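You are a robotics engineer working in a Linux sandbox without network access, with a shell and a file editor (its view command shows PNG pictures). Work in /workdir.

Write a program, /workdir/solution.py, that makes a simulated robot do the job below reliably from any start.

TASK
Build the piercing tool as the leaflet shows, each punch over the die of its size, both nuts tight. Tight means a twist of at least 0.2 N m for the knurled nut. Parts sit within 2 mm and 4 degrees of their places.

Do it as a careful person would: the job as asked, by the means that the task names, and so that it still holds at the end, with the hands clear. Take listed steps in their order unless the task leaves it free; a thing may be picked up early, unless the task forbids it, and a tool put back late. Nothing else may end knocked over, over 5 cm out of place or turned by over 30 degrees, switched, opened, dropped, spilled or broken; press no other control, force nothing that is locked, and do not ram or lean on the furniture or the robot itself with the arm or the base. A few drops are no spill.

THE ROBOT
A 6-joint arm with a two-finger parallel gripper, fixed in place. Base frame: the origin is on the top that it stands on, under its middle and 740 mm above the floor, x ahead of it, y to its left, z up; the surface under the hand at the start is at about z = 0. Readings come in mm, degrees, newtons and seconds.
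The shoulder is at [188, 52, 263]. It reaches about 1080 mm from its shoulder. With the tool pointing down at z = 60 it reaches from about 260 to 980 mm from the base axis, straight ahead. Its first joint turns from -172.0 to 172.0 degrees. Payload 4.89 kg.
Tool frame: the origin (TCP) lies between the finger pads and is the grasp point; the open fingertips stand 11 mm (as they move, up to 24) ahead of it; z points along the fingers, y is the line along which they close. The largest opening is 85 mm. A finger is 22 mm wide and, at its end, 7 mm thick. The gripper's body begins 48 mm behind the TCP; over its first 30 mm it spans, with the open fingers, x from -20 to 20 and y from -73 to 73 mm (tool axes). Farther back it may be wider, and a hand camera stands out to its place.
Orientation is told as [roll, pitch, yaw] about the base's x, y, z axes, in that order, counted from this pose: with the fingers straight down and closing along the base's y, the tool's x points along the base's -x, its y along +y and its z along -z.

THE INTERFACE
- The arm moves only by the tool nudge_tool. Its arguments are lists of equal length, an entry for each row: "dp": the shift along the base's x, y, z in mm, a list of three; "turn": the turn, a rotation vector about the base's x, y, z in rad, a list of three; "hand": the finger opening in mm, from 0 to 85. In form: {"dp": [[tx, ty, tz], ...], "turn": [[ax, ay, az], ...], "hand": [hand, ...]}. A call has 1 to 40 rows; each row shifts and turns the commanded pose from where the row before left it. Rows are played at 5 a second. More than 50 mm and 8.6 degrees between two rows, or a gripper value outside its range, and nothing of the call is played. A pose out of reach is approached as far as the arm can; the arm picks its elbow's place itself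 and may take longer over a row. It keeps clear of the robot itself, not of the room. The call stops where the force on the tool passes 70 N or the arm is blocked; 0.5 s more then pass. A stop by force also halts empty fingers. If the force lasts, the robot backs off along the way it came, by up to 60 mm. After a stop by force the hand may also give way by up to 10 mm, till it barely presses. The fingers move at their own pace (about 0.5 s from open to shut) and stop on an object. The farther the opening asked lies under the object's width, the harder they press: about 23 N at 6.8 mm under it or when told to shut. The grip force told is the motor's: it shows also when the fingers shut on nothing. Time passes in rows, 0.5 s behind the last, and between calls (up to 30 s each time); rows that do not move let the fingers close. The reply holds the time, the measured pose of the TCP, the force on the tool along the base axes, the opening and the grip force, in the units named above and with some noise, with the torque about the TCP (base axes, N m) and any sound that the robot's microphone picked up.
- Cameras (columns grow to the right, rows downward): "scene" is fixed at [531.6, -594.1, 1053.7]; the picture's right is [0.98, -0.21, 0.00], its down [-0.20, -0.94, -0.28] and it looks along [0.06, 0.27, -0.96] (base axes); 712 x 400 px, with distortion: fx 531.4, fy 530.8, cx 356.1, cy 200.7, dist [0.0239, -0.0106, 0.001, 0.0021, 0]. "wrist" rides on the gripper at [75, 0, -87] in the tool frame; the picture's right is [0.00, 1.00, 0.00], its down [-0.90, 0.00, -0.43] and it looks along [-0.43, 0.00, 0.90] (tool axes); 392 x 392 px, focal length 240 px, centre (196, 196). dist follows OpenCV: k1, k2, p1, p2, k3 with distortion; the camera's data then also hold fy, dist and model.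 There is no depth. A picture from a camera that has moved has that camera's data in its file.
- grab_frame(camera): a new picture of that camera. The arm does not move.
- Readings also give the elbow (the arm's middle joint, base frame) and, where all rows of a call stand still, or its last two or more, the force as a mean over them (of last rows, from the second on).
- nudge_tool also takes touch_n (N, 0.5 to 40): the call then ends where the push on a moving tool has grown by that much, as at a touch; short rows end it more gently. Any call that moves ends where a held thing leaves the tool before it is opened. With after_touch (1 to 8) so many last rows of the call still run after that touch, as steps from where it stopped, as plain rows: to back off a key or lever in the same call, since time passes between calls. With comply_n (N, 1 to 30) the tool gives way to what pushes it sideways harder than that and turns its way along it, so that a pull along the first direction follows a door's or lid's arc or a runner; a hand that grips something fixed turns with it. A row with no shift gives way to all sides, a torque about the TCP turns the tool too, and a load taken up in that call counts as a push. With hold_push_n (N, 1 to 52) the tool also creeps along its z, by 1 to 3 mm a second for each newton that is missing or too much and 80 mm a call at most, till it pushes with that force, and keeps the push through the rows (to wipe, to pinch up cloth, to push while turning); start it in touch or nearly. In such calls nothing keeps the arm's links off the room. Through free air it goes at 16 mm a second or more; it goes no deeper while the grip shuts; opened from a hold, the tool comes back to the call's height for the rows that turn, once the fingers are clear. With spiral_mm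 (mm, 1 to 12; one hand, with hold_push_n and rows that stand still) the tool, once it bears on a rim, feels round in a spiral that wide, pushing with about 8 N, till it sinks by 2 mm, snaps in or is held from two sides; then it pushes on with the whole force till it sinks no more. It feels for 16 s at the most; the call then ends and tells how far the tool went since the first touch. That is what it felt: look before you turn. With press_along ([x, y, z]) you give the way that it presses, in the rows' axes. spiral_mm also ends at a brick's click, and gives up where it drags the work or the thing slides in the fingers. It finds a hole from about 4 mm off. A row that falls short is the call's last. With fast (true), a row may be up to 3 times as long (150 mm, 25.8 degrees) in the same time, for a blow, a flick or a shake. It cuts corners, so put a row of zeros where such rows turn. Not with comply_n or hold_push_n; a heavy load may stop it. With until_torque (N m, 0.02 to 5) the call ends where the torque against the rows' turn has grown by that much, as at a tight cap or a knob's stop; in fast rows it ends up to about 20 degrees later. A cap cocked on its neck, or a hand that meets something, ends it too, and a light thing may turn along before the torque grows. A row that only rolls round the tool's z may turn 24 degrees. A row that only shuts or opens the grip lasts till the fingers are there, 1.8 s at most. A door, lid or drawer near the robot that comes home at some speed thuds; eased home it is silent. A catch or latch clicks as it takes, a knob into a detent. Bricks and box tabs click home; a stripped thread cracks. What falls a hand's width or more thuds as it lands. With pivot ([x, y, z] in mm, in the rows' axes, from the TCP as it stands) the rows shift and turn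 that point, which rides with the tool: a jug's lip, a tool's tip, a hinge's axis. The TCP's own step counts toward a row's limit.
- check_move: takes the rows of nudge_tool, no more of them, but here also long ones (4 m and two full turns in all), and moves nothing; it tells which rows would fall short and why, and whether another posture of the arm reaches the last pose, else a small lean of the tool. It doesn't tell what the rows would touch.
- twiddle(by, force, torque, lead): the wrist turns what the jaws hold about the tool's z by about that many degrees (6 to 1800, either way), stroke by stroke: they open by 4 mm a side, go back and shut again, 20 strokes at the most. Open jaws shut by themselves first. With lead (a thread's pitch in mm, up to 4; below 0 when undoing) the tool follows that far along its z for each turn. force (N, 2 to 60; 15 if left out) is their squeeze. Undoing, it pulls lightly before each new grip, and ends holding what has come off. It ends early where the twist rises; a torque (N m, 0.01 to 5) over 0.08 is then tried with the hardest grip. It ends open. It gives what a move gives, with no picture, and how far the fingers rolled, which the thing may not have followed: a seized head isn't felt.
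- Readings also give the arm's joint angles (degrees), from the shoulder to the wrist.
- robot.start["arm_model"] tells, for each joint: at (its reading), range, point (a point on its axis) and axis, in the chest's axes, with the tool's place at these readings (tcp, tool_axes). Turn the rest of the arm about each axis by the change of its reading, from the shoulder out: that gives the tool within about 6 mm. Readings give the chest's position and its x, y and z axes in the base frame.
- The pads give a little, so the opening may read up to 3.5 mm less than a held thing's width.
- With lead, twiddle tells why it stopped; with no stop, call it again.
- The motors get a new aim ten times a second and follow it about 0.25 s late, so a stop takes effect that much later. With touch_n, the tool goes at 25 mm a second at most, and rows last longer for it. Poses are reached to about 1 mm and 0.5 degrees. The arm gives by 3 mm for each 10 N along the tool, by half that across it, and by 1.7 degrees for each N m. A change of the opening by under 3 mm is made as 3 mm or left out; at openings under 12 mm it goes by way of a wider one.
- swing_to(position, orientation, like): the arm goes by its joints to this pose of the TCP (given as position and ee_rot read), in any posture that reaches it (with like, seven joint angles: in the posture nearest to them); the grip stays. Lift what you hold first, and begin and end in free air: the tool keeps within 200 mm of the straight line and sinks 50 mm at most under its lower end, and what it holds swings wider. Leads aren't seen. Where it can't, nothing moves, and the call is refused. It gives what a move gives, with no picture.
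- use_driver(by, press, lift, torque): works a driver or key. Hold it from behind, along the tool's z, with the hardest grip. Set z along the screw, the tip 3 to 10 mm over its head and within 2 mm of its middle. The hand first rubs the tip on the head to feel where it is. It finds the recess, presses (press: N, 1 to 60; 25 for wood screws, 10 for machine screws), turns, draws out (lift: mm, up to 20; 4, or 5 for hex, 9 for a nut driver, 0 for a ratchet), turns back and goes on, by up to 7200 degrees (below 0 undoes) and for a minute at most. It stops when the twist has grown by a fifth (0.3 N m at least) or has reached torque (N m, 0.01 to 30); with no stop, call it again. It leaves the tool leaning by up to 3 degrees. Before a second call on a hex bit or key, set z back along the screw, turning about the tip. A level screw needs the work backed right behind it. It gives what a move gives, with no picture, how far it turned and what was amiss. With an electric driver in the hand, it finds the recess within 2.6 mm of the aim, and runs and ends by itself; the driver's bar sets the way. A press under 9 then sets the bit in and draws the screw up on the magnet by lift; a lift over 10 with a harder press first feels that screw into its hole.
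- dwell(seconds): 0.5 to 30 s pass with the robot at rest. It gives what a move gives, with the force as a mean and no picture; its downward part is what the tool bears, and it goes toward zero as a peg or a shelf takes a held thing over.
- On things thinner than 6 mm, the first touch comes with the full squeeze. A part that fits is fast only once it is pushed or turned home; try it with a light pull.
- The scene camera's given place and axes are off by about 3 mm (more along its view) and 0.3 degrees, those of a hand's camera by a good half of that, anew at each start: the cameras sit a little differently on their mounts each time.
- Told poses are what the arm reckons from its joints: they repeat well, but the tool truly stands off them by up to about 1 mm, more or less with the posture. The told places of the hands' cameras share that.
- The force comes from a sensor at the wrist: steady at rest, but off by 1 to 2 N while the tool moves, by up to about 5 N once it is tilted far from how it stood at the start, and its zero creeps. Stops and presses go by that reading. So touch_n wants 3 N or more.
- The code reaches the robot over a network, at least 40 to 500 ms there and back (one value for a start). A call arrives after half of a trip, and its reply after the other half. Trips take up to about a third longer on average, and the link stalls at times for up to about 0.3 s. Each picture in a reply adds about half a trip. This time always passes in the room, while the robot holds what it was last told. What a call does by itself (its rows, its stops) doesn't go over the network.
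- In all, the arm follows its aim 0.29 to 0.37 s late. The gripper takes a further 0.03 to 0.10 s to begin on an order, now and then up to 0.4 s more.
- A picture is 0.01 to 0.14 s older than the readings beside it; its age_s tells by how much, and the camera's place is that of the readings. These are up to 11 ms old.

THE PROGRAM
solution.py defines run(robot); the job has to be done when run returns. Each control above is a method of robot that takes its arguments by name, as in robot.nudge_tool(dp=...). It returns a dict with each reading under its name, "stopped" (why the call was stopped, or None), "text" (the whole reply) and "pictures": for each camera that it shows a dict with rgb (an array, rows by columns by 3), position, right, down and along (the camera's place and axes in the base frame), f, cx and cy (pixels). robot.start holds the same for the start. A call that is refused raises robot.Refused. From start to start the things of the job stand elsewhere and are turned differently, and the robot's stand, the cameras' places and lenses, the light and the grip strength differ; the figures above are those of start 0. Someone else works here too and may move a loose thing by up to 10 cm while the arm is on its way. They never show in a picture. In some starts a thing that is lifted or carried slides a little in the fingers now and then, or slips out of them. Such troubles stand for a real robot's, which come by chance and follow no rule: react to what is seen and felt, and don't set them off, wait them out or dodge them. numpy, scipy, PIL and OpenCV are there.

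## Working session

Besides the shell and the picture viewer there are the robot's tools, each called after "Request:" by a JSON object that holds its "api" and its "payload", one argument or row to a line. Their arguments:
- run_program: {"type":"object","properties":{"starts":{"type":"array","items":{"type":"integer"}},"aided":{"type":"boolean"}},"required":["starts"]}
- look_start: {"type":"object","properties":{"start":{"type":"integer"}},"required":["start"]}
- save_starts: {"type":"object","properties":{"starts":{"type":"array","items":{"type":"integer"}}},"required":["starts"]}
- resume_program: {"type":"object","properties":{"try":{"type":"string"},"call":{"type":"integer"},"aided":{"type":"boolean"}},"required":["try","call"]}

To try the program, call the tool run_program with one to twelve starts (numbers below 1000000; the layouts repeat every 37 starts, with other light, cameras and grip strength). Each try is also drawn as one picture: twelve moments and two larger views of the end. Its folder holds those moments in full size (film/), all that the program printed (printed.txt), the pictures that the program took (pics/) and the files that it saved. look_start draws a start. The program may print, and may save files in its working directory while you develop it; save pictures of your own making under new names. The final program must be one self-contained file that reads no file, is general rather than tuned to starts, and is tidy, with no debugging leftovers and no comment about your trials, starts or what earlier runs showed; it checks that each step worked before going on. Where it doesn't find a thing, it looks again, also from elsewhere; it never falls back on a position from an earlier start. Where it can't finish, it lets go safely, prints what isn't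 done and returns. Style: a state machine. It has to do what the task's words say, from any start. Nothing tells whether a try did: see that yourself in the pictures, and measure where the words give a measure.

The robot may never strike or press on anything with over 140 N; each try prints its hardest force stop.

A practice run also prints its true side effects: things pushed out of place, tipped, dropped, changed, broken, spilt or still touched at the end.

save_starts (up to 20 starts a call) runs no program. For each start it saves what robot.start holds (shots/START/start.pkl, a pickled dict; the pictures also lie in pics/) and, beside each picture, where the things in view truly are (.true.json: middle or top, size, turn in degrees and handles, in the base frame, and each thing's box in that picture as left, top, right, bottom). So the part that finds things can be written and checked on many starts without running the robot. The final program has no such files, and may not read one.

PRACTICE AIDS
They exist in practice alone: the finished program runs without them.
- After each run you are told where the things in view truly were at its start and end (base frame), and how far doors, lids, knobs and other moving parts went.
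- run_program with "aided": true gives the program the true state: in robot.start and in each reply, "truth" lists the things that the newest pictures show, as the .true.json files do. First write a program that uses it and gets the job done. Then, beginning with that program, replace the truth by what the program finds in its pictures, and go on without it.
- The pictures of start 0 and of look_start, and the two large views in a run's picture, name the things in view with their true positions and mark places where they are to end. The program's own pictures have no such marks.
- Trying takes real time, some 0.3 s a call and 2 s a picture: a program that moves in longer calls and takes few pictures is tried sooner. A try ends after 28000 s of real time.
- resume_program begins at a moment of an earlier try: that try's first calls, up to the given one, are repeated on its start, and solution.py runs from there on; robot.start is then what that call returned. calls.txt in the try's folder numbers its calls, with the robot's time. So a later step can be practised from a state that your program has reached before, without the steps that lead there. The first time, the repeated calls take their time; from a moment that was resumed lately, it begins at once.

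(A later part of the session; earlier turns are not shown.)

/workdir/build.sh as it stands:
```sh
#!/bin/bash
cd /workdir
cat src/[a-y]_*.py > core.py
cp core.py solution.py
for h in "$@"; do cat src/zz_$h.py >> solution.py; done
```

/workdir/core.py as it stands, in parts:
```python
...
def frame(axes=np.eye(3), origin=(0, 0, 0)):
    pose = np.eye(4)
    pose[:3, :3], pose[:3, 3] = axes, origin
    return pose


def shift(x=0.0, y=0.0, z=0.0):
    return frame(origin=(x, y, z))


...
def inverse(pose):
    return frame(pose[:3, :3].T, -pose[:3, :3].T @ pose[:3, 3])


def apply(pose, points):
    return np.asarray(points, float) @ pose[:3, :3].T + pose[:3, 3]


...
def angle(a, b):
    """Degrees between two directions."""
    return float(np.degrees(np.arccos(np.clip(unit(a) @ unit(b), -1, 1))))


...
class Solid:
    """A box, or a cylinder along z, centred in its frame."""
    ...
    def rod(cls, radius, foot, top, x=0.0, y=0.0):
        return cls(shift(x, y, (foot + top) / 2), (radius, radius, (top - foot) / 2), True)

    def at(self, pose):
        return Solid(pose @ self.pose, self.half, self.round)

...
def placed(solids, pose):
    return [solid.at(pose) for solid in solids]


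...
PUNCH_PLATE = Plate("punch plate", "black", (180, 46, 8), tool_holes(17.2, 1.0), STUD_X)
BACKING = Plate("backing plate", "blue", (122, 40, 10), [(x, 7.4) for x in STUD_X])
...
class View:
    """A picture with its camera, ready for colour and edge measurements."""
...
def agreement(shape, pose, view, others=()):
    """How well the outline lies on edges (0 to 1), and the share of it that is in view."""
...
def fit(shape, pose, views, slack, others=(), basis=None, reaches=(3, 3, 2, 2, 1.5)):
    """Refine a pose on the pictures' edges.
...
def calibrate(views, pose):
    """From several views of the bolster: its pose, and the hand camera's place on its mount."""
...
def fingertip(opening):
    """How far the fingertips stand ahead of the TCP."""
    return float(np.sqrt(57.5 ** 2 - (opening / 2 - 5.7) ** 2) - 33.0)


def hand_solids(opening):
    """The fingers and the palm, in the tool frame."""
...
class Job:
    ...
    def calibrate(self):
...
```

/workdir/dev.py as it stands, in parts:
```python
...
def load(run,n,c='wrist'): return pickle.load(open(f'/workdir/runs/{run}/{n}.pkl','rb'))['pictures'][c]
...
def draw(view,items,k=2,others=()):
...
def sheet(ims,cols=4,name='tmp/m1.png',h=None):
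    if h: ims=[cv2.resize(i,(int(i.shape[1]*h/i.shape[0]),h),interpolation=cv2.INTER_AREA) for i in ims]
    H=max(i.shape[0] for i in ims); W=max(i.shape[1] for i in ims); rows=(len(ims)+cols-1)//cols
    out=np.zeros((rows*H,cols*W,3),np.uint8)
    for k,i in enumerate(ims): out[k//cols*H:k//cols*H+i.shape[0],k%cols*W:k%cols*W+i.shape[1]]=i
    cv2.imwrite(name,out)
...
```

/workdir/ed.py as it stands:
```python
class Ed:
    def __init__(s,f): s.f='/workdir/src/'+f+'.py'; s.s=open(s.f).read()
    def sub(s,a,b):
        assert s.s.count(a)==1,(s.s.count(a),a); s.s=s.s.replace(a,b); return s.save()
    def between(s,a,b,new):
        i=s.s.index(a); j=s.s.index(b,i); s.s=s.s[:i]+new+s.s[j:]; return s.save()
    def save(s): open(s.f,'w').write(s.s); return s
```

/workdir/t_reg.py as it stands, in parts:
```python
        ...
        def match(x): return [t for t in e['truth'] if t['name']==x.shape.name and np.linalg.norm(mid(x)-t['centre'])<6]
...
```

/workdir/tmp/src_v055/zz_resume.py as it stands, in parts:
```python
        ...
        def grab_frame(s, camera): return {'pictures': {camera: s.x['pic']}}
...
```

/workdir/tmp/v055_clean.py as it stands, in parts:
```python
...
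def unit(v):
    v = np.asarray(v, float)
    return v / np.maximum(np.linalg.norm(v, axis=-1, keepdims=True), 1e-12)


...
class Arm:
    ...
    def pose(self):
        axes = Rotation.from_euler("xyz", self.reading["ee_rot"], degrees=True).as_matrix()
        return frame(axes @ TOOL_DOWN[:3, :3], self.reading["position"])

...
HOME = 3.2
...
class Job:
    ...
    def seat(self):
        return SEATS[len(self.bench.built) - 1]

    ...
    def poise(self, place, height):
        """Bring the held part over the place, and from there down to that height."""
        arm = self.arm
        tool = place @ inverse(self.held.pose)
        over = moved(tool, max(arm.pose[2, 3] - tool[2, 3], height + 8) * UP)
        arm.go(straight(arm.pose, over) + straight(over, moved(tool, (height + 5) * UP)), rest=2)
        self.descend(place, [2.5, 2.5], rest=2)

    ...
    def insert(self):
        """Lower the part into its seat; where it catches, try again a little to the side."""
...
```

```bash
cd /workdir && cp tmp/v055_clean.py solution.py; for s in 190 176; do echo "=== $s"; sed -n '/== 14 /,$p' runs/056_start$s/trace.txt | grep -v 'check would' | cut -c1-230; done
```

```text
=== 190
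== 14 backing plate #321 t=593.6
  sight #323-324 [ 595.5 -471.5    1.2] 0.93 err [0.6 0.5 1.2] tilt 0.5/0 lean 0 cost 1.6
  aim #327-330 held 0.77 d [ 0.   0.1 -0. ] 0.5 err [ 0.7 -0.3  1.5] tilt 0.5/1 | [plate 0.53 [ 550.2 -330.2   71. ]]
      #333 nudge [7] pos [550.5, -330.0, 115.1] F [-0.1, 0.1, -2.0] o 40.0 g 42.0  | stopped in row 16: touch 
  insert #330-333 short 1.7
  check #336-337 [plate 0.76 [ 550.1 -330.2   88.8]] [plate 0.30 [ 550.4 -330.3   71. ]] err [ 0.1 -0.2 -0.2] tilt 0.0/0
== 15 knurled nut #337 t=622.7
  sight #339-340 [ 771.5 -504.8   -0. ] 0.70 err [-0.5  0.2 -0. ] tilt 0.0/0 lean 0 cost 0.0
  aim #343-346 held 0.67 d [-0.2  0.1 -0.5] 0.4 err [-0.3  0.6 -0.4] tilt 0.5/1 | [plate 0.00 [ 550.4 -330.2   71. ]]
      #349 nudge [7] pos [504.0, -330.7, 135.6] F [-0.2, 0.1, 1.3] o 24.8 g 42.3  | stopped in row 11: touch 
  insert #346-349 short -0.0
  check #352-353 [nut 0.71 [ 504.5 -330.7  104.8]] [plate 0.22 [ 550.6 -330.3   71. ]] err [-0.5  0.3 -0.2] tilt 0.0/0
      #357 nudge [6] pos [504.3, -330.9, 136.8] F [0.3, 0.6, 0.6] o 38.4 g 0.1  |  
      #358 twidd [1800.0, 28.0, 1.0, 0.3] pos [504.3, -330.7, 134.3] F [-0.5, 0.6, 0.3] o 37.2 g 0.1 920.0 |  
      #359 twidd [994.1575489570021, 28.0, 1.0, 0.3] pos [503.3, -330.6, 131.7] F [-0.2, 0.2, -0.1] o 37.2 g 0.0 900.0 |  
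      #360 twidd [94.15754895700206, 28.0, 1.0, 0.3] pos [503.4, -330.1, 131.9] F [-0.2, 0.0, -0.2] o 37.2 g 0.0 94.0 |  
  run_down #353-361 [nut 0.75 [ 505.1 -330.8  105.6]] err [0.1 0.2 0.6] tilt 0.0/0
== 16 knurled nut #361 t=809.3
  sight #363-364 [ 950.3 -375.5    0. ] 0.83 err [0.3 0.5 0. ] tilt 0.0/0 lean 20 cost 2.7
  aim #367-370 held 0.70 d [-0.2  0.  -0.2] 0.3 err [-0.7 -0.3 -0.2] tilt 0.7/0 | [plate 0.22 [ 549.4 -330.3   71. ]]
      #373 nudge [7] pos [591.0, -328.8, 138.5] F [0.1, 0.0, 1.5] o 24.5 g 42.0  | stopped in row 11: touch 
  insert #370-373 short 0.1
  check #376-377 [nut 0.81 [ 595.5 -329.8  104.8]] [plate 0.44 [ 549.6 -329.6   71. ]] err [-0.5  0.2 -0.2] tilt 0.0/0
      #381 nudge [6] pos [595.6, -329.8, 137.0] F [-0.2, 0.1, 0.4] o 38.4 g 0.1  |  
      #382 twidd [1800.0, 28.0, 1.0, 0.3] pos [595.7, -328.9, 133.4] F [-0.3, 0.4, 0.5] o 37.2 g 0.0 900.0 |  
      #383 twidd [1012.0237413408056, 28.0, 1.0, 0.3] pos [595.5, -329.6, 131.7] F [0.2, 0.9, -0.2] o 37.2 g 0.1 900.0 |  
      #384 twidd [112.0237413408056, 28.0, 1.0, 0.3] pos [595.6, -329.7, 131.3] F [0.0, 0.9, 0.1] o 37.2 g 0.0 112.0 |  
  run_down #377-385 [nut 0.81 [ 596.  -330.   105.9]] err [-0.  -0.   0.9] tilt 0.0/0
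== 17  #385 t=996.3
      #389 nudge [6] pos [596.2, -330.0, 132.8] F [0.1, 0.5, 0.2] o 37.2 g 0.0  |  
      #390 twidd [720.0, 28.0, 1.0, 0.3] pos [595.3, -330.5, 132.2] F [0.4, 0.2, 0.4] o 37.2 g 0.1 286.0 | the twist at the wrist rose to the torque asked for 
  tighten #385-391 [nut 0.82 [ 596.8 -329.8  101.4]] err [0.9 0.2 1.4] tilt 0.0/0
      #395 nudge [6] pos [503.4, -328.3, 132.3] F [-0.3, 0.4, 0.0] o 37.2 g 0.1  |  
      #396 twidd [720.0, 28.0, 1.0, 0.3] pos [503.5, -329.1, 131.9] F [-0.2, 0.0, 0.4] o 37.2 g 0.1 209.0 | the twist at the wrist rose to the torque asked for 
  tighten #391-397 [nut 0.81 [ 503.4 -328.3  100.6]] err [-0.6  0.7  0.6] tilt 0.0/0
      #401 nudge [6] pos [595.7, -329.6, 132.2] F [0.1, 0.4, 0.5] o 37.2 g 0.0  |  
      #402 twidd [720.0, 28.0, 1.0, 0.3] pos [595.6, -329.9, 132.4] F [-0.4, 0.5, 1.0] o 36.3 g 0.0 0.0 | the twist at the wrist rose to the torque asked for 
  tighten #397-403 [nut 0.74 [ 595.7 -329.7  100.8]] err [-0.3  1.3  1.8] tilt 0.0/0
      #407 nudge [6] pos [504.4, -327.2, 132.1] F [-0.2, 0.6, 0.4] o 39.1 g 0.1  |  
      #408 twidd [720.0, 28.0, 1.0, 0.3] pos [504.4, -327.2, 132.3] F [0.0, 0.6, 0.8] o 37.5 g 0.1 0.0 | the twist at the wrist rose to the torque asked for 
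  tighten #403-409 [nut 0.76 [ 504.6 -326.9  100.7]] err [0.6 1.1 1.7] tilt 0.0/0
      #415 nudge [6] pos [549.4, -329.8, 94.8] F [0.2, 0.1, 0.8] o 60.1 g 0.1  |  
  square #409-420 ([('guide p', [622.0, -331.0, 48.0], -12.0), ('guide p', [478.0, -329.0, 48.0], -34.0), ('punch p', [550.0, -330.0, 90.0], -1.0)], [(array([ 549.4, -329.8]), np.float64(-0.1)), (array([ 549.5, -329.8]), np.float6
  square #420-423 ([('guide p', [622.0, -330.0, 48.0], -12.0), ('guide p', [478.0, -330.0, 48.0], -34.0), ('punch p', [550.0, -330.0, 90.0], 0.0)], [(array([ 549.9, -329.8]), np.float64(-0.1)), (array([ 549.7, -329.8]), np.float64
      #426 nudge [6] pos [579.4, 19.9, 255.0] F [0.2, 0.8, 0.3] o 85.2 g 0.0  |  
      #428 nudge [10] pos [442.2, 21.4, 254.3] F [1.2, 0.8, 0.3] o 2.8 g 37.4  |  
  tidy #423-433 ('tidy', array([ 464.3, -121.5]), [])
  tidy #433-433 ('finish', array([ 464.3, -121.5]), [])
  finish #433-434 
real 1898 cpu 50 sim 1168.3
=== 176
== 14 backing plate #281 t=418.3
  sight #283-284 [ 225.2 -367.3   10.4] 0.84 err [ 0.9 -0.3  0.4] tilt 7.9/9 lean 8 cost 0.6
  aim #287-290 held 0.70 d [ 0.  -0.4  0.3] 0.6 err [1.2 0.6 0.5] tilt 0.9/1 | [plate 0.50 [ 551.  -330.6   70.8]]
      #293 nudge [7] pos [550.9, -330.6, 114.9] F [-0.8, -0.7, -1.8] o 40.0 g 19.9  | stopped in row 16: touch 
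  insert #290-293 short 1.2
  check #296-297 [plate 0.60 [ 551.6 -330.5   88.8]] [plate 0.34 [ 551.  -330.5   70.8]] err [ 0.6 -0.5 -0.2] tilt 0.0/0
== 15 knurled nut #297 t=443.3
  sight #299-300 [ 865.8 -174.3    0. ] 0.62 err [0.8 0.7 0. ] tilt 0.0/0 lean 0 cost 0.0
  aim #303-306 held 0.60 d [-0.1 -0.1 -0.3] 0.3 err [0.1 0.4 0. ] tilt 0.5/1 | [plate 0.00 [ 551.1 -330.2   70.8]]
      #309 nudge [7] pos [505.1, -330.5, 136.0] F [-0.6, 0.6, 0.7] o 24.8 g 19.5  | stopped in row 8: touch 
  insert #306-309 short -0.1
  check #312-313 [nut 0.54 [ 504.8 -330.   104.9]] [plate 0.17 [ 550.8 -330.2   70.8]] err [-0.2  0.  -0.1] tilt 0.0/0
      #317 nudge [6] pos [505.3, -330.6, 137.8] F [1.0, -0.6, -0.3] o 39.2 g 0.0  |  
      #318 twidd [1800.0, 28.0, 1.0, 0.3] pos [504.4, -329.7, 135.2] F [-0.1, -0.2, 1.0] o 38.0 g 0.0 920.0 |  
      #319 twidd [995.3983563751124, 28.0, 1.0, 0.3] pos [504.5, -329.8, 131.5] F [-0.2, -0.9, 0.5] o 38.0 g 0.2 900.0 |  
      #320 twidd [95.39835637511237, 28.0, 1.0, 0.3] pos [503.4, -329.8, 131.4] F [0.2, -0.3, -0.5] o 38.0 g 0.2 95.0 |  
  run_down #313-321 [nut 0.62 [ 505.6 -330.1  106.2]] err [ 0.6 -0.1  1.2] tilt 0.0/0
== 16 knurled nut #321 t=619.5
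  sight #323-324 [ 781.4 -433.4   -0. ] 0.59 err [ 0.4 -0.4 -0. ] tilt 0.0/0 lean 0 cost 0.0
  aim #327-330 held 0.63 d [-0.2 -0.  -0.4] 0.4 err [0.8 0.  0.1] tilt 0.6/2 | [plate 0.27 [ 551.  -330.2   70.8]]
      #333 nudge [7] pos [596.8, -330.1, 135.8] F [-0.1, 1.0, 1.5] o 24.4 g 19.5  | stopped in row 10: touch 
  insert #330-333 short 0.2
  check #336-337 [nut 0.68 [ 596.1 -330.1  104.9]] [plate 0.28 [ 551.  -330.4   70.8]] err [ 0.1 -0.1 -0.1] tilt 0.0/0
      #341 nudge [6] pos [596.8, -329.3, 137.1] F [-0.3, -0.2, 0.4] o 38.8 g 0.0  |  
      #342 twidd [1800.0, 28.0, 1.0, 0.3] pos [595.9, -329.8, 135.0] F [0.0, -0.8, 0.6] o 37.6 g 0.0 930.0 |  
      #343 twidd [984.1184698288548, 28.0, 1.0, 0.3] pos [596.2, -330.4, 132.5] F [-0.6, -0.4, 0.3] o 37.6 g 0.0 900.0 |  
      #344 twidd [84.11846982885481, 28.0, 1.0, 0.3] pos [596.1, -330.1, 132.4] F [-0.1, -0.3, 1.0] o 37.6 g 0.1 84.0 |  
  run_down #337-345 [nut 0.72 [ 597.1 -329.7  106.1]] err [1.1 0.3 1.1] tilt 0.0/0
== 17  #345 t=792.8
      #349 nudge [6] pos [597.6, -329.6, 132.8] F [-0.2, -0.6, 1.2] o 37.6 g 0.1  |  
      #350 twidd [720.0, 28.0, 1.0, 0.3] pos [596.6, -330.2, 131.7] F [-0.2, -0.2, -0.1] o 37.2 g 0.1 720.0 |  
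  !! tighten #345-351 t=852.3: the nut is not tight yet [nut 0.73 [ 597.5 -329.6  102. ]]
  recover #351-353 
      #357 nudge [6] pos [597.1, -329.4, 131.5] F [-0.2, -0.5, 0.9] o 37.2 g 0.1  |  
      #358 twidd [720.0, 28.0, 1.0, 0.26] pos [596.3, -331.6, 130.5] F [-0.3, -0.7, -0.1] o 38.0 g 0.1 600.0 |  
      #359 twidd [120.0, 28.0, 1.0, 0.26] pos [596.5, -331.2, 130.3] F [-0.2, -0.1, 0.9] o 37.6 g 0.1 41.0 | the twist at the wrist rose to the torque asked for 
  tighten #353-360 [nut 0.67 [ 597.3 -329.   100.7]] err [1.3 1.  1.7] tilt 0.0/0
      #364 nudge [6] pos [504.5, -327.2, 132.5] F [0.0, -1.3, 1.1] o 37.6 g 0.0  |  
      #365 twidd [720.0, 28.0, 1.0, 0.3] pos [503.8, -329.4, 131.7] F [0.0, -0.5, 1.0] o 38.0 g 0.0 720.0 |  
  !! tighten #360-366 t=1012.1: the nut is not tight yet [nut 0.63 [ 504.6 -327.3  101.4]]
  recover #366-368 
      #372 nudge [6] pos [504.5, -327.9, 132.3] F [0.0, -0.6, 0.5] o 38.0 g 0.0  |  
      #373 twidd [720.0, 28.0, 1.0, 0.26] pos [504.2, -328.1, 131.8] F [0.3, -0.6, 1.4] o 38.0 g 0.1 720.0 |  
  !! tighten #368-374 t=1098.2: the nut is not tight yet [nut 0.72 [ 503.8 -327.5  100.2]]
  recover #374-376 
      #380 nudge [6] pos [503.8, -328.2, 130.7] F [-0.5, -1.2, 0.6] o 38.0 g 0.1  |  
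      #381 twidd [720.0, 28.0, 1.0, 0.23] pos [504.2, -328.7, 130.8] F [-0.2, -0.4, 1.2] o 37.6 g 0.1 167.0 | the twist at the wrist rose to the torque asked for 
  tighten #376-382 [nut 0.76 [ 503.7 -328.1   99.4]] err [-0.3 -0.1  0.4] tilt 0.0/0
      #386 nudge [6] pos [595.1, -331.5, 129.9] F [0.3, -0.4, 1.9] o 37.6 g 0.1  |  
      #387 twidd [720.0, 28.0, 1.0, 0.3] pos [596.4, -331.9, 129.8] F [-0.5, -0.2, 0.1] o 38.0 g 0.1 720.0 |  
  !! tighten #382-388 t=1197.5: the nut is not tight yet [nut 0.72 [ 595.6 -331.3   99.1]]
  recover #388-390 
      #394 nudge [6] pos [595.5, -331.5, 130.2] F [-0.4, -0.9, 0.9] o 38.0 g 0.1  |  
      #395 twidd [720.0, 28.0, 1.0, 0.26] pos [595.5, -331.3, 130.2] F [0.2, -1.0, 1.3] o 37.6 g 0.1 16.0 | the twist at the wrist rose to the torque asked for 
  tighten #390-396 [nut 0.79 [ 595.8 -331.7   99.1]] err [-0.2 -0.7  0.1] tilt 0.0/0
      #400 nudge [6] pos [503.4, -329.0, 131.0] F [0.5, -0.8, 0.6] o 37.6 g 0.0  |  
      #401 twidd [720.0, 28.0, 1.0, 0.3] pos [504.7, -327.7, 130.3] F [-0.7, -0.6, 0.3] o 37.2 g 0.0 720.0 |  
  !! tighten #396-402 t=1292.8: the nut is not tight yet [nut 0.79 [ 503.6 -328.2   99.6]]
  recover #402-404 
      #408 nudge [6] pos [503.6, -329.0, 130.1] F [0.1, -1.2, 0.9] o 37.2 g 0.0  |  
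      #409 twidd [720.0, 28.0, 1.0, 0.26] pos [504.4, -327.6, 129.4] F [0.1, -0.9, 0.9] o 37.6 g 0.1 550.0 |  
      #410 twidd [170.0, 28.0, 1.0, 0.26] pos [504.7, -327.5, 129.5] F [0.2, -0.6, 1.3] o 37.6 g 0.0 0.0 | the twist at the wrist rose to the torque asked for 
  tighten #404-411 [nut 0.85 [ 503.9 -328.6   99. ]] err [-0.1 -0.6 -0. ] tilt 0.0/0
      #417 nudge [6] pos [549.4, -331.4, 94.0] F [0.6, -0.5, 0.9] o 60.4 g 0.1  |  
  square #411-422 ([('guide p', [478.0, -328.0, 48.0], -34.0), ('guide p', [622.0, -331.0, 48.0], -13.0), ('punch p', [549.0, -330.0, 90.0], -2.0)], [(array([ 550.4, -330.1]), np.float64(-0.0)), (array([ 550.4, -330.1]), np.float6
  square #422-425 ([('guide p', [478.0, -330.0, 48.0], -34.0), ('guide p', [622.0, -331.0, 48.0], -12.0), ('punch p', [550.0, -330.0, 90.0], 0.0)], [(array([ 550.6, -330. ]), np.float64(-0.1)), (array([ 550.6, -330.7]), np.float64
  tidy #425-425 ('finish', array([ 502.5, -116.7]), [])
  finish #425-426 
real 2778 cpu 41 sim 1400.3
```

```bash
cd /workdir && cat > t_stud.py <<'EOF'
from dev import *; import core as C, sys
np.set_printoptions(precision=2,suppress=True,linewidth=200)
r='runs/055_start190'
def view(n):
    j=f'{r}/pics/{n:03d}_wrist.json'; p=json.load(open(j)); p['rgb']=cv2.imread(j[:-4]+'png')[...,::-1]
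    cam=C.frame(np.array([p['right'],p['down'],p['along']],float).T,p['position']); tool=cam@C.inverse(C.CAMERA)
    return p,tool
B=C.shift(550,-330,0)
cal=[C.View(view(n)[0],C.placed(C.hand_solids(85),view(n)[1])) for n in (13,17,21,24,28)]
B,mount=C.calibrate(cal,B); print(B[:3,3],mount[:3,3])
ims=[]
for n,op in ((369,64),(382,48),(386,38),(403,24),(419,24),(436,24),(468,24),(485,24),(502,24),(518,48),(521,38)):
    p,tool=view(n); v=C.View(p,C.placed(C.hand_solids(op),tool),mount)
    P=B@C.shift(z=C.PLATE_Z); K=B@C.shift(z=88.7)
    nut=[C.Solid.rod(14,-25,15).at(tool@C.shift(z=C.fingertip(24.7)))] if op==24 else []
    k=C.fit(C.BACKING,K,[v],C.LEVEL,nut); pp=C.fit(C.PUNCH_PLATE,P,[v],C.LEVEL,nut+C.placed(C.BACKING.solids,k))
    b=C.fit(C.BOLSTER,B,[v],C.LEVEL,nut+C.placed(C.BACKING.solids,k)+C.placed(C.PUNCH_PLATE.solids,pp))
    f=lambda T:(C.apply(T,(46,0,0))[:2],round(np.degrees(np.arctan2(T[1,0],T[0,0])),1))
    print(n,'tool',tool[:3,3],'lean',round(C.angle(tool[:3,2],-C.UP)),'backing',*f(k),round(C.agreement(C.BACKING,k,v,nut)[0],2),'punchpl',*f(pp),round(C.agreement(C.PUNCH_PLATE,pp,v,nut+C.placed(C.BACKING.solids,k))[0],2),'bolster',*f(b))
    ims.append(cv2.resize(draw(v,[(C.BACKING,k),(C.PUNCH_PLATE,pp)],3)[:900,300:900],None,fx=0.65,fy=0.65,interpolation=cv2.INTER_AREA))
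sheet(ims[3:],4)
EOF
timeout 300 ./py t_stud.py
```

```text
[ 549.27 -329.5     0.02] [0.21 1.33 1.98]
369 tool [ 771.13 -504.31   89.76] lean 0 backing [ 595.35 -329.5 ] -0.0 0.0 punchpl [ 595.34 -329.5 ] -0.0 0.0 bolster [ 595.27 -329.53] -0.0
382 tool [ 504.01 -330.34  182.8 ] lean 1 backing [ 595.24 -329.91] -0.1 0.73 punchpl [ 595.17 -330.28] -0.3 0.51 bolster [ 595.29 -329.79] -0.0
386 tool [ 504.03 -330.09  182.44] lean 0 backing [ 595.01 -329.68] -0.0 0.73 punchpl [ 595.37 -330.02] -0.2 0.56 bolster [ 595.22 -329.6 ] -0.0
403 tool [ 591.61 -328.46  162.96] lean 20 backing [ 595.38 -329.56] -1.0 0.96 punchpl [ 595.29 -329.53] -0.6 0.69 bolster [ 595.4  -329.46] -0.2
419 tool [ 591.71 -329.01  162.96] lean 20 backing [ 595.17 -329.63] -1.0 0.95 punchpl [ 594.96 -329.59] -0.4 0.75 bolster [ 595.51 -329.45] -0.1
436 tool [ 591.16 -329.    162.53] lean 20 backing [ 594.67 -328.77] -0.4 0.95 punchpl [ 594.39 -329.08] 0.1 0.72 bolster [ 595.57 -329.65] -0.1
468 tool [ 594.21 -329.58  161.15] lean 0 backing [ 594.28 -328.36] 0.4 0.61 punchpl [ 596.06 -328.88] 0.0 0.65 bolster [ 595.85 -329.59] -0.1
485 tool [ 596.42 -329.18  160.22] lean 0 backing [ 593.46 -328.95] 0.0 0.64 punchpl [ 595.16 -329.42] -0.4 0.62 bolster [ 595.71 -329.56] -0.1
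502 tool [ 594.89 -330.19  160.94] lean 1 backing [ 593.41 -328.81] -0.1 0.66 punchpl [ 594.92 -329.35] -0.4 0.64 bolster [ 595.68 -329.52] -0.2
518 tool [ 593.04 -327.61  182.85] lean 2 backing [ 595.37 -328.46] 0.2 0.61 punchpl [ 594.81 -328.72] 0.2 0.71 bolster [ 595.67 -329.75] -0.0
521 tool [ 594.69 -328.95  182.83] lean 0 backing [ 595.35 -328.52] 0.4 0.6 punchpl [ 594.99 -328.8 ] 0.2 0.61 bolster [ 595.8  -329.79] -0.0
```

```bash
cd /workdir && cat > solution.py <<'EOF'
def run(robot):
    def show(tag, r):
        print(tag, r['position'], r['ee_rot'], r['ft_force'], r['moment'], r['opening'], r['grip_force'], (r['stopped'] or '')[:70])
    def truth():
        r = robot.grab_frame(camera='wrist')
        print([(t['name'][:9], t['centre'], t['tilt']) for t in r['truth'] if t['name'] in ('knurled nut', 'punch plate', 'backing plate')])
    show('start', robot.start)
    hand = 24.7 - 12
    show('still', robot.nudge_tool(dp=[[0, 0, 0]] * 3, turn=[[0, 0, 0]] * 3, hand=[hand] * 3)); truth()
    for k in range(4):
        show('down', robot.nudge_tool(dp=[[0, 0, -1.2]] + [[0, 0, 0]] * 2, turn=[[0, 0, 0]] * 3, hand=[hand] * 3))
    truth()
EOF
```

```text
(no output)
```

Request:
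{"api": "resume_program", "payload": {
  "try": "055_start190",
  "call": 357,
  "aided": true
}}

```text
start 190: the program ran to its end; ended at 820 s after 7 calls; force stops 0; side effects: die nut is still touched; picture: runs/057_start190/film.png
truly, at the start (base frame, mm): guide pillar middle [750.0, -240.0, 48.0], turned 0.0 degrees; guide pillar middle [795.0, -240.0, 48.0], turned 0.0 degrees; small die bush middle [629.0, -254.0, 9.0], turned -70.0 degrees; medium die bush middle [728.0, -395.0, 9.0], turned -5.0 degrees; large die bush middle [970.0, -479.0, 9.0], turned 79.0 degrees; die plate middle [268.0, -338.0, 15.0], turned 4.0 degrees; stripper plate middle [270.0, -446.0, 15.0], turned 0.0 degrees; die spring middle [848.0, -154.0, 15.0], turned -101.0 degrees; die spring middle [969.0, -315.0, 15.0], turned 125.0 degrees; punch plate middle [444.0, -216.0, 19.0], turned -166.0 degrees; small punch middle [885.0, -240.0, 31.0], turned 0.0 degrees; medium punch middle [1030.0, -383.0, 27.0], turned -16.0 degrees; large punch middle [735.0, -301.0, 27.0], turned -166.0 degrees; backing plate middle [594.0, -467.0, 5.0], turned 42.0 degrees; knurled nut middle [950.0, -376.0, 9.0], turned 48.0 degrees; knurled nut middle [772.0, -505.0, 9.0], turned 172.0 degrees
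truly, at the end (base frame, mm): guide pillar middle [478.0, -329.0, 48.0], turned -32.0 degrees; guide pillar middle [622.0, -330.0, 48.0], turned -15.0 degrees; die plate middle [550.0, -330.0, 27.0], turned 0.0 degrees; stripper plate middle [550.0, -330.0, 36.0], turned 0.0 degrees; punch plate middle [550.0, -329.0, 90.0], turned -1.0 degrees; backing plate middle [549.0, -330.0, 94.0], turned -1.0 degrees; knurled nut middle [596.0, -330.0, 114.0], turned 31.0 degrees; knurled nut middle [504.0, -329.0, 109.0], turned 52.0 degrees; tool bolster middle [550.0, -330.0, 11.0], turned 0.0 degrees; piercing tool leaflet middle [588.0, -24.0, 133.0], turned 9.0 degrees
start [592.2, -329.0, 139.3] [-0.1, 20.2, 164.4] [0.0, 0.1, 1.1] [-0.06, -0.06, 0.02] 24.5 41.8 stopped in row 10: the force on the tool changed by as much as was ask
still [592.2, -329.0, 139.3] [0.0, 20.2, 164.4] [0.2, 0.3, 1.1] [-0.1, 0.01, 0.0] 24.5 41.8 
[('punch pla', [550.0, -329.0, 90.0], 0), ('backing p', [549.0, -330.0, 94.0], 0), ('knurled n', [596.0, -330.0, 114.0], 0), ('knurled n', [504.0, -329.0, 109.0], 0)]
down [592.2, -329.0, 139.3] [0.0, 20.2, 164.4] [-0.3, 0.7, 3.4] [-0.11, -0.02, -0.01] 24.5 41.9 
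down [592.2, -329.1, 139.3] [0.0, 20.2, 164.4] [-0.5, 0.9, 5.4] [-0.07, 0.0, -0.01] 24.5 41.6 
down [592.2, -329.1, 139.3] [0.0, 20.2, 164.4] [-1.0, 1.4, 8.0] [-0.06, 0.02, -0.01] 24.5 41.6 
down [592.2, -329.1, 139.2] [-0.1, 20.3, 164.4] [-1.6, 2.3, 11.8] [-0.02, 0.04, 0.0] 24.5 42.1 
[('punch pla', [550.0, -329.0, 90.0], 0), ('backing p', [549.0, -330.0, 94.0], 0), ('knurled n', [596.0, -330.0, 114.0], 0), ('knurled n', [504.0, -329.0, 109.0], 0)]
```

```bash
cd /workdir && cp solution.py tmp/probe_nut.py && cp tmp/v055_clean.py solution.py
```

```text
(no output)
```

```bash
cd /workdir && cat t_pecks.py | head -30; ./py - <<'EOF'
import glob,re,collections
import numpy as np
ok=collections.defaultdict(list)
for f in sorted(glob.glob('runs/*/trace.txt')):
    if int(f.split('/')[1][:3])<20: continue
    part=None; L=open(f).read().split('\n'); pe=[]
    for l in L:
        m=re.match(r'== (\d+) (.*?) #',l)
        if m: part=m[2]
        m=re.match(r'\s+#\d+ nudge \[(\d+)\] pos \[(.*?)\]',l)
        if m and int(m[1]) in (7,11,15): pe.append([float(x) for x in m[2].split(',')])
        m=re.match(r'  insert #\S+ short (\S+)',l)
        if m:
            s=float(m[1]); ok[part].append(s)
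            if part=='knurled nut' and len(pe)>1: print(f.split('/')[1],'nut pecks',[round(p[2]-pe[-1][2]+s,1) for p in pe])
            pe=[]
        if l.startswith('== ') or l.startswith('  sight'): pe=[]
for k,v in ok.items(): print(k,len(v),np.percentile(v,[0,5,50,95,99,100]).round(1))
EOF
```

```text
import sys,re,glob,collections
S=collections.defaultdict(list)
for pat in sys.argv[1:]:
  for f in sorted(glob.glob(f'runs/{pat}*/trace.txt')):
    name=None;n=0
    for l in open(f):
        if l.startswith('=='): name=' '.join(l.split()[2:-2])
        if l.startswith('  aim'): n=0
        if re.match(r'\s+#\d+ nudge \[\d',l): n+=1
        if l.startswith('  insert'): S[name].append(str(n))
        if l.startswith('  !! insert'): S[name].append('X')
for k,v in S.items(): print(f'{k:16s}',' '.join(v))
036_start37 nut pecks [5.7, 5.9, 5.5, 5.4, 6.0, 3.2, 2.5, -1.8]
037_start90 nut pecks [2.4, -0.1]
037_start92 nut pecks [2.5, 0.1]
039_start103 nut pecks [2.5, 0.7]
039_start108 nut pecks [2.5, -0.2]
039_start95 nut pecks [1.5, 1.2]
054_start7 nut pecks [3.6, -0.8]
guide pillar 212 [-1.5 -0.4  0.1  0.6  1.   1.8]
small die bush 98 [-1.3 -0.6  0.1  0.6  0.8  0.9]
medium die bush 97 [-0.6 -0.4  0.2  0.7  1.2  1.7]
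large die bush 94 [-2.4 -0.4  0.1  0.6  0.7  0.7]
die plate 95 [-0.7 -0.5  0.2  0.7  1.5  1.7]
stripper plate 93 [-0.6 -0.5 -0.1  0.5  1.1  1.3]
die spring 183 [-5.6 -1.1 -0.2  0.5  2.3  2.8]
punch plate 86 [-0.7 -0.3  0.2  0.9  1.   1.3]
small punch 83 [-0.6 -0.1  0.4  1.   1.4  1.7]
medium punch 84 [-0.3 -0.1  0.4  0.9  1.   1. ]
large punch 81 [-0.2  0.   0.4  1.1  1.7  3.1]
backing plate 84 [0.4 0.6 1.2 1.7 2.  2.2]
knurled nut 167 [-4.1 -0.6  0.   0.7  1.1  1.3]
None 12 [-0.9 -0.7 -0.   0.4  0.5  0.5]
```

```bash
cd /workdir && cat > /tmp/e2.py <<'EOF'
import sys; sys.path.insert(0,'/workdir')
from ed import Ed
e=Ed('f_job')
e.sub("HOME = 3.2\n","HOME = (1.9, 3.2)       # how far short of a shallow seat, and of a deep one, a part that is home may stop\n")
e.sub('''        across = unit(arm.pose[:3, 1] * (1, 1, 0))
        self.poise(self.place, seat.mouth + 3 - seat.z)
''','''        across, depth = unit(arm.pose[:3, 1] * (1, 1, 0)), seat.mouth - seat.z
        self.poise(self.place, depth + 3)
''')
e.sub("< min(HOME, (seat.mouth - seat.z) / 3):","< np.clip(depth / 3, *HOME):")
EOF
python3 /tmp/e2.py && ./build.sh && grep -n "HOME" solution.py | grep -v NUT_HOME; diff tmp/v055_clean.py solution.py; awk 'length>120{print FILENAME": "FNR}' solution.py; ./py -c "import solution; print('ok')"; cp solution.py tmp/v058_clean.py; rm -rf tmp/src_v058; cp -r src tmp/src_v058; md5sum solution.py
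```

```text
1520:HOME = (1.9, 3.2)       # how far short of a shallow seat, and of a deep one, a part that is home may stop
1942:            if self.lower(place, 7 if count else 7 + 4 * self.misses) < np.clip(depth / 3, *HOME):
1520c1520
< HOME = 3.2
---
> HOME = (1.9, 3.2)       # how far short of a shallow seat, and of a deep one, a part that is home may stop
1936,1937c1936,1937
<         across = unit(arm.pose[:3, 1] * (1, 1, 0))
<         self.poise(self.place, seat.mouth + 3 - seat.z)
---
>         across, depth = unit(arm.pose[:3, 1] * (1, 1, 0)), seat.mouth - seat.z
>         self.poise(self.place, depth + 3)
1942c1942
<             if self.lower(place, 7 if count else 7 + 4 * self.misses) < min(HOME, (seat.mouth - seat.z) / 3):
---
>             if self.lower(place, 7 if count else 7 + 4 * self.misses) < np.clip(depth / 3, *HOME):
ok
ba99678b0866d8246462b25f4ec599df  solution.py
```

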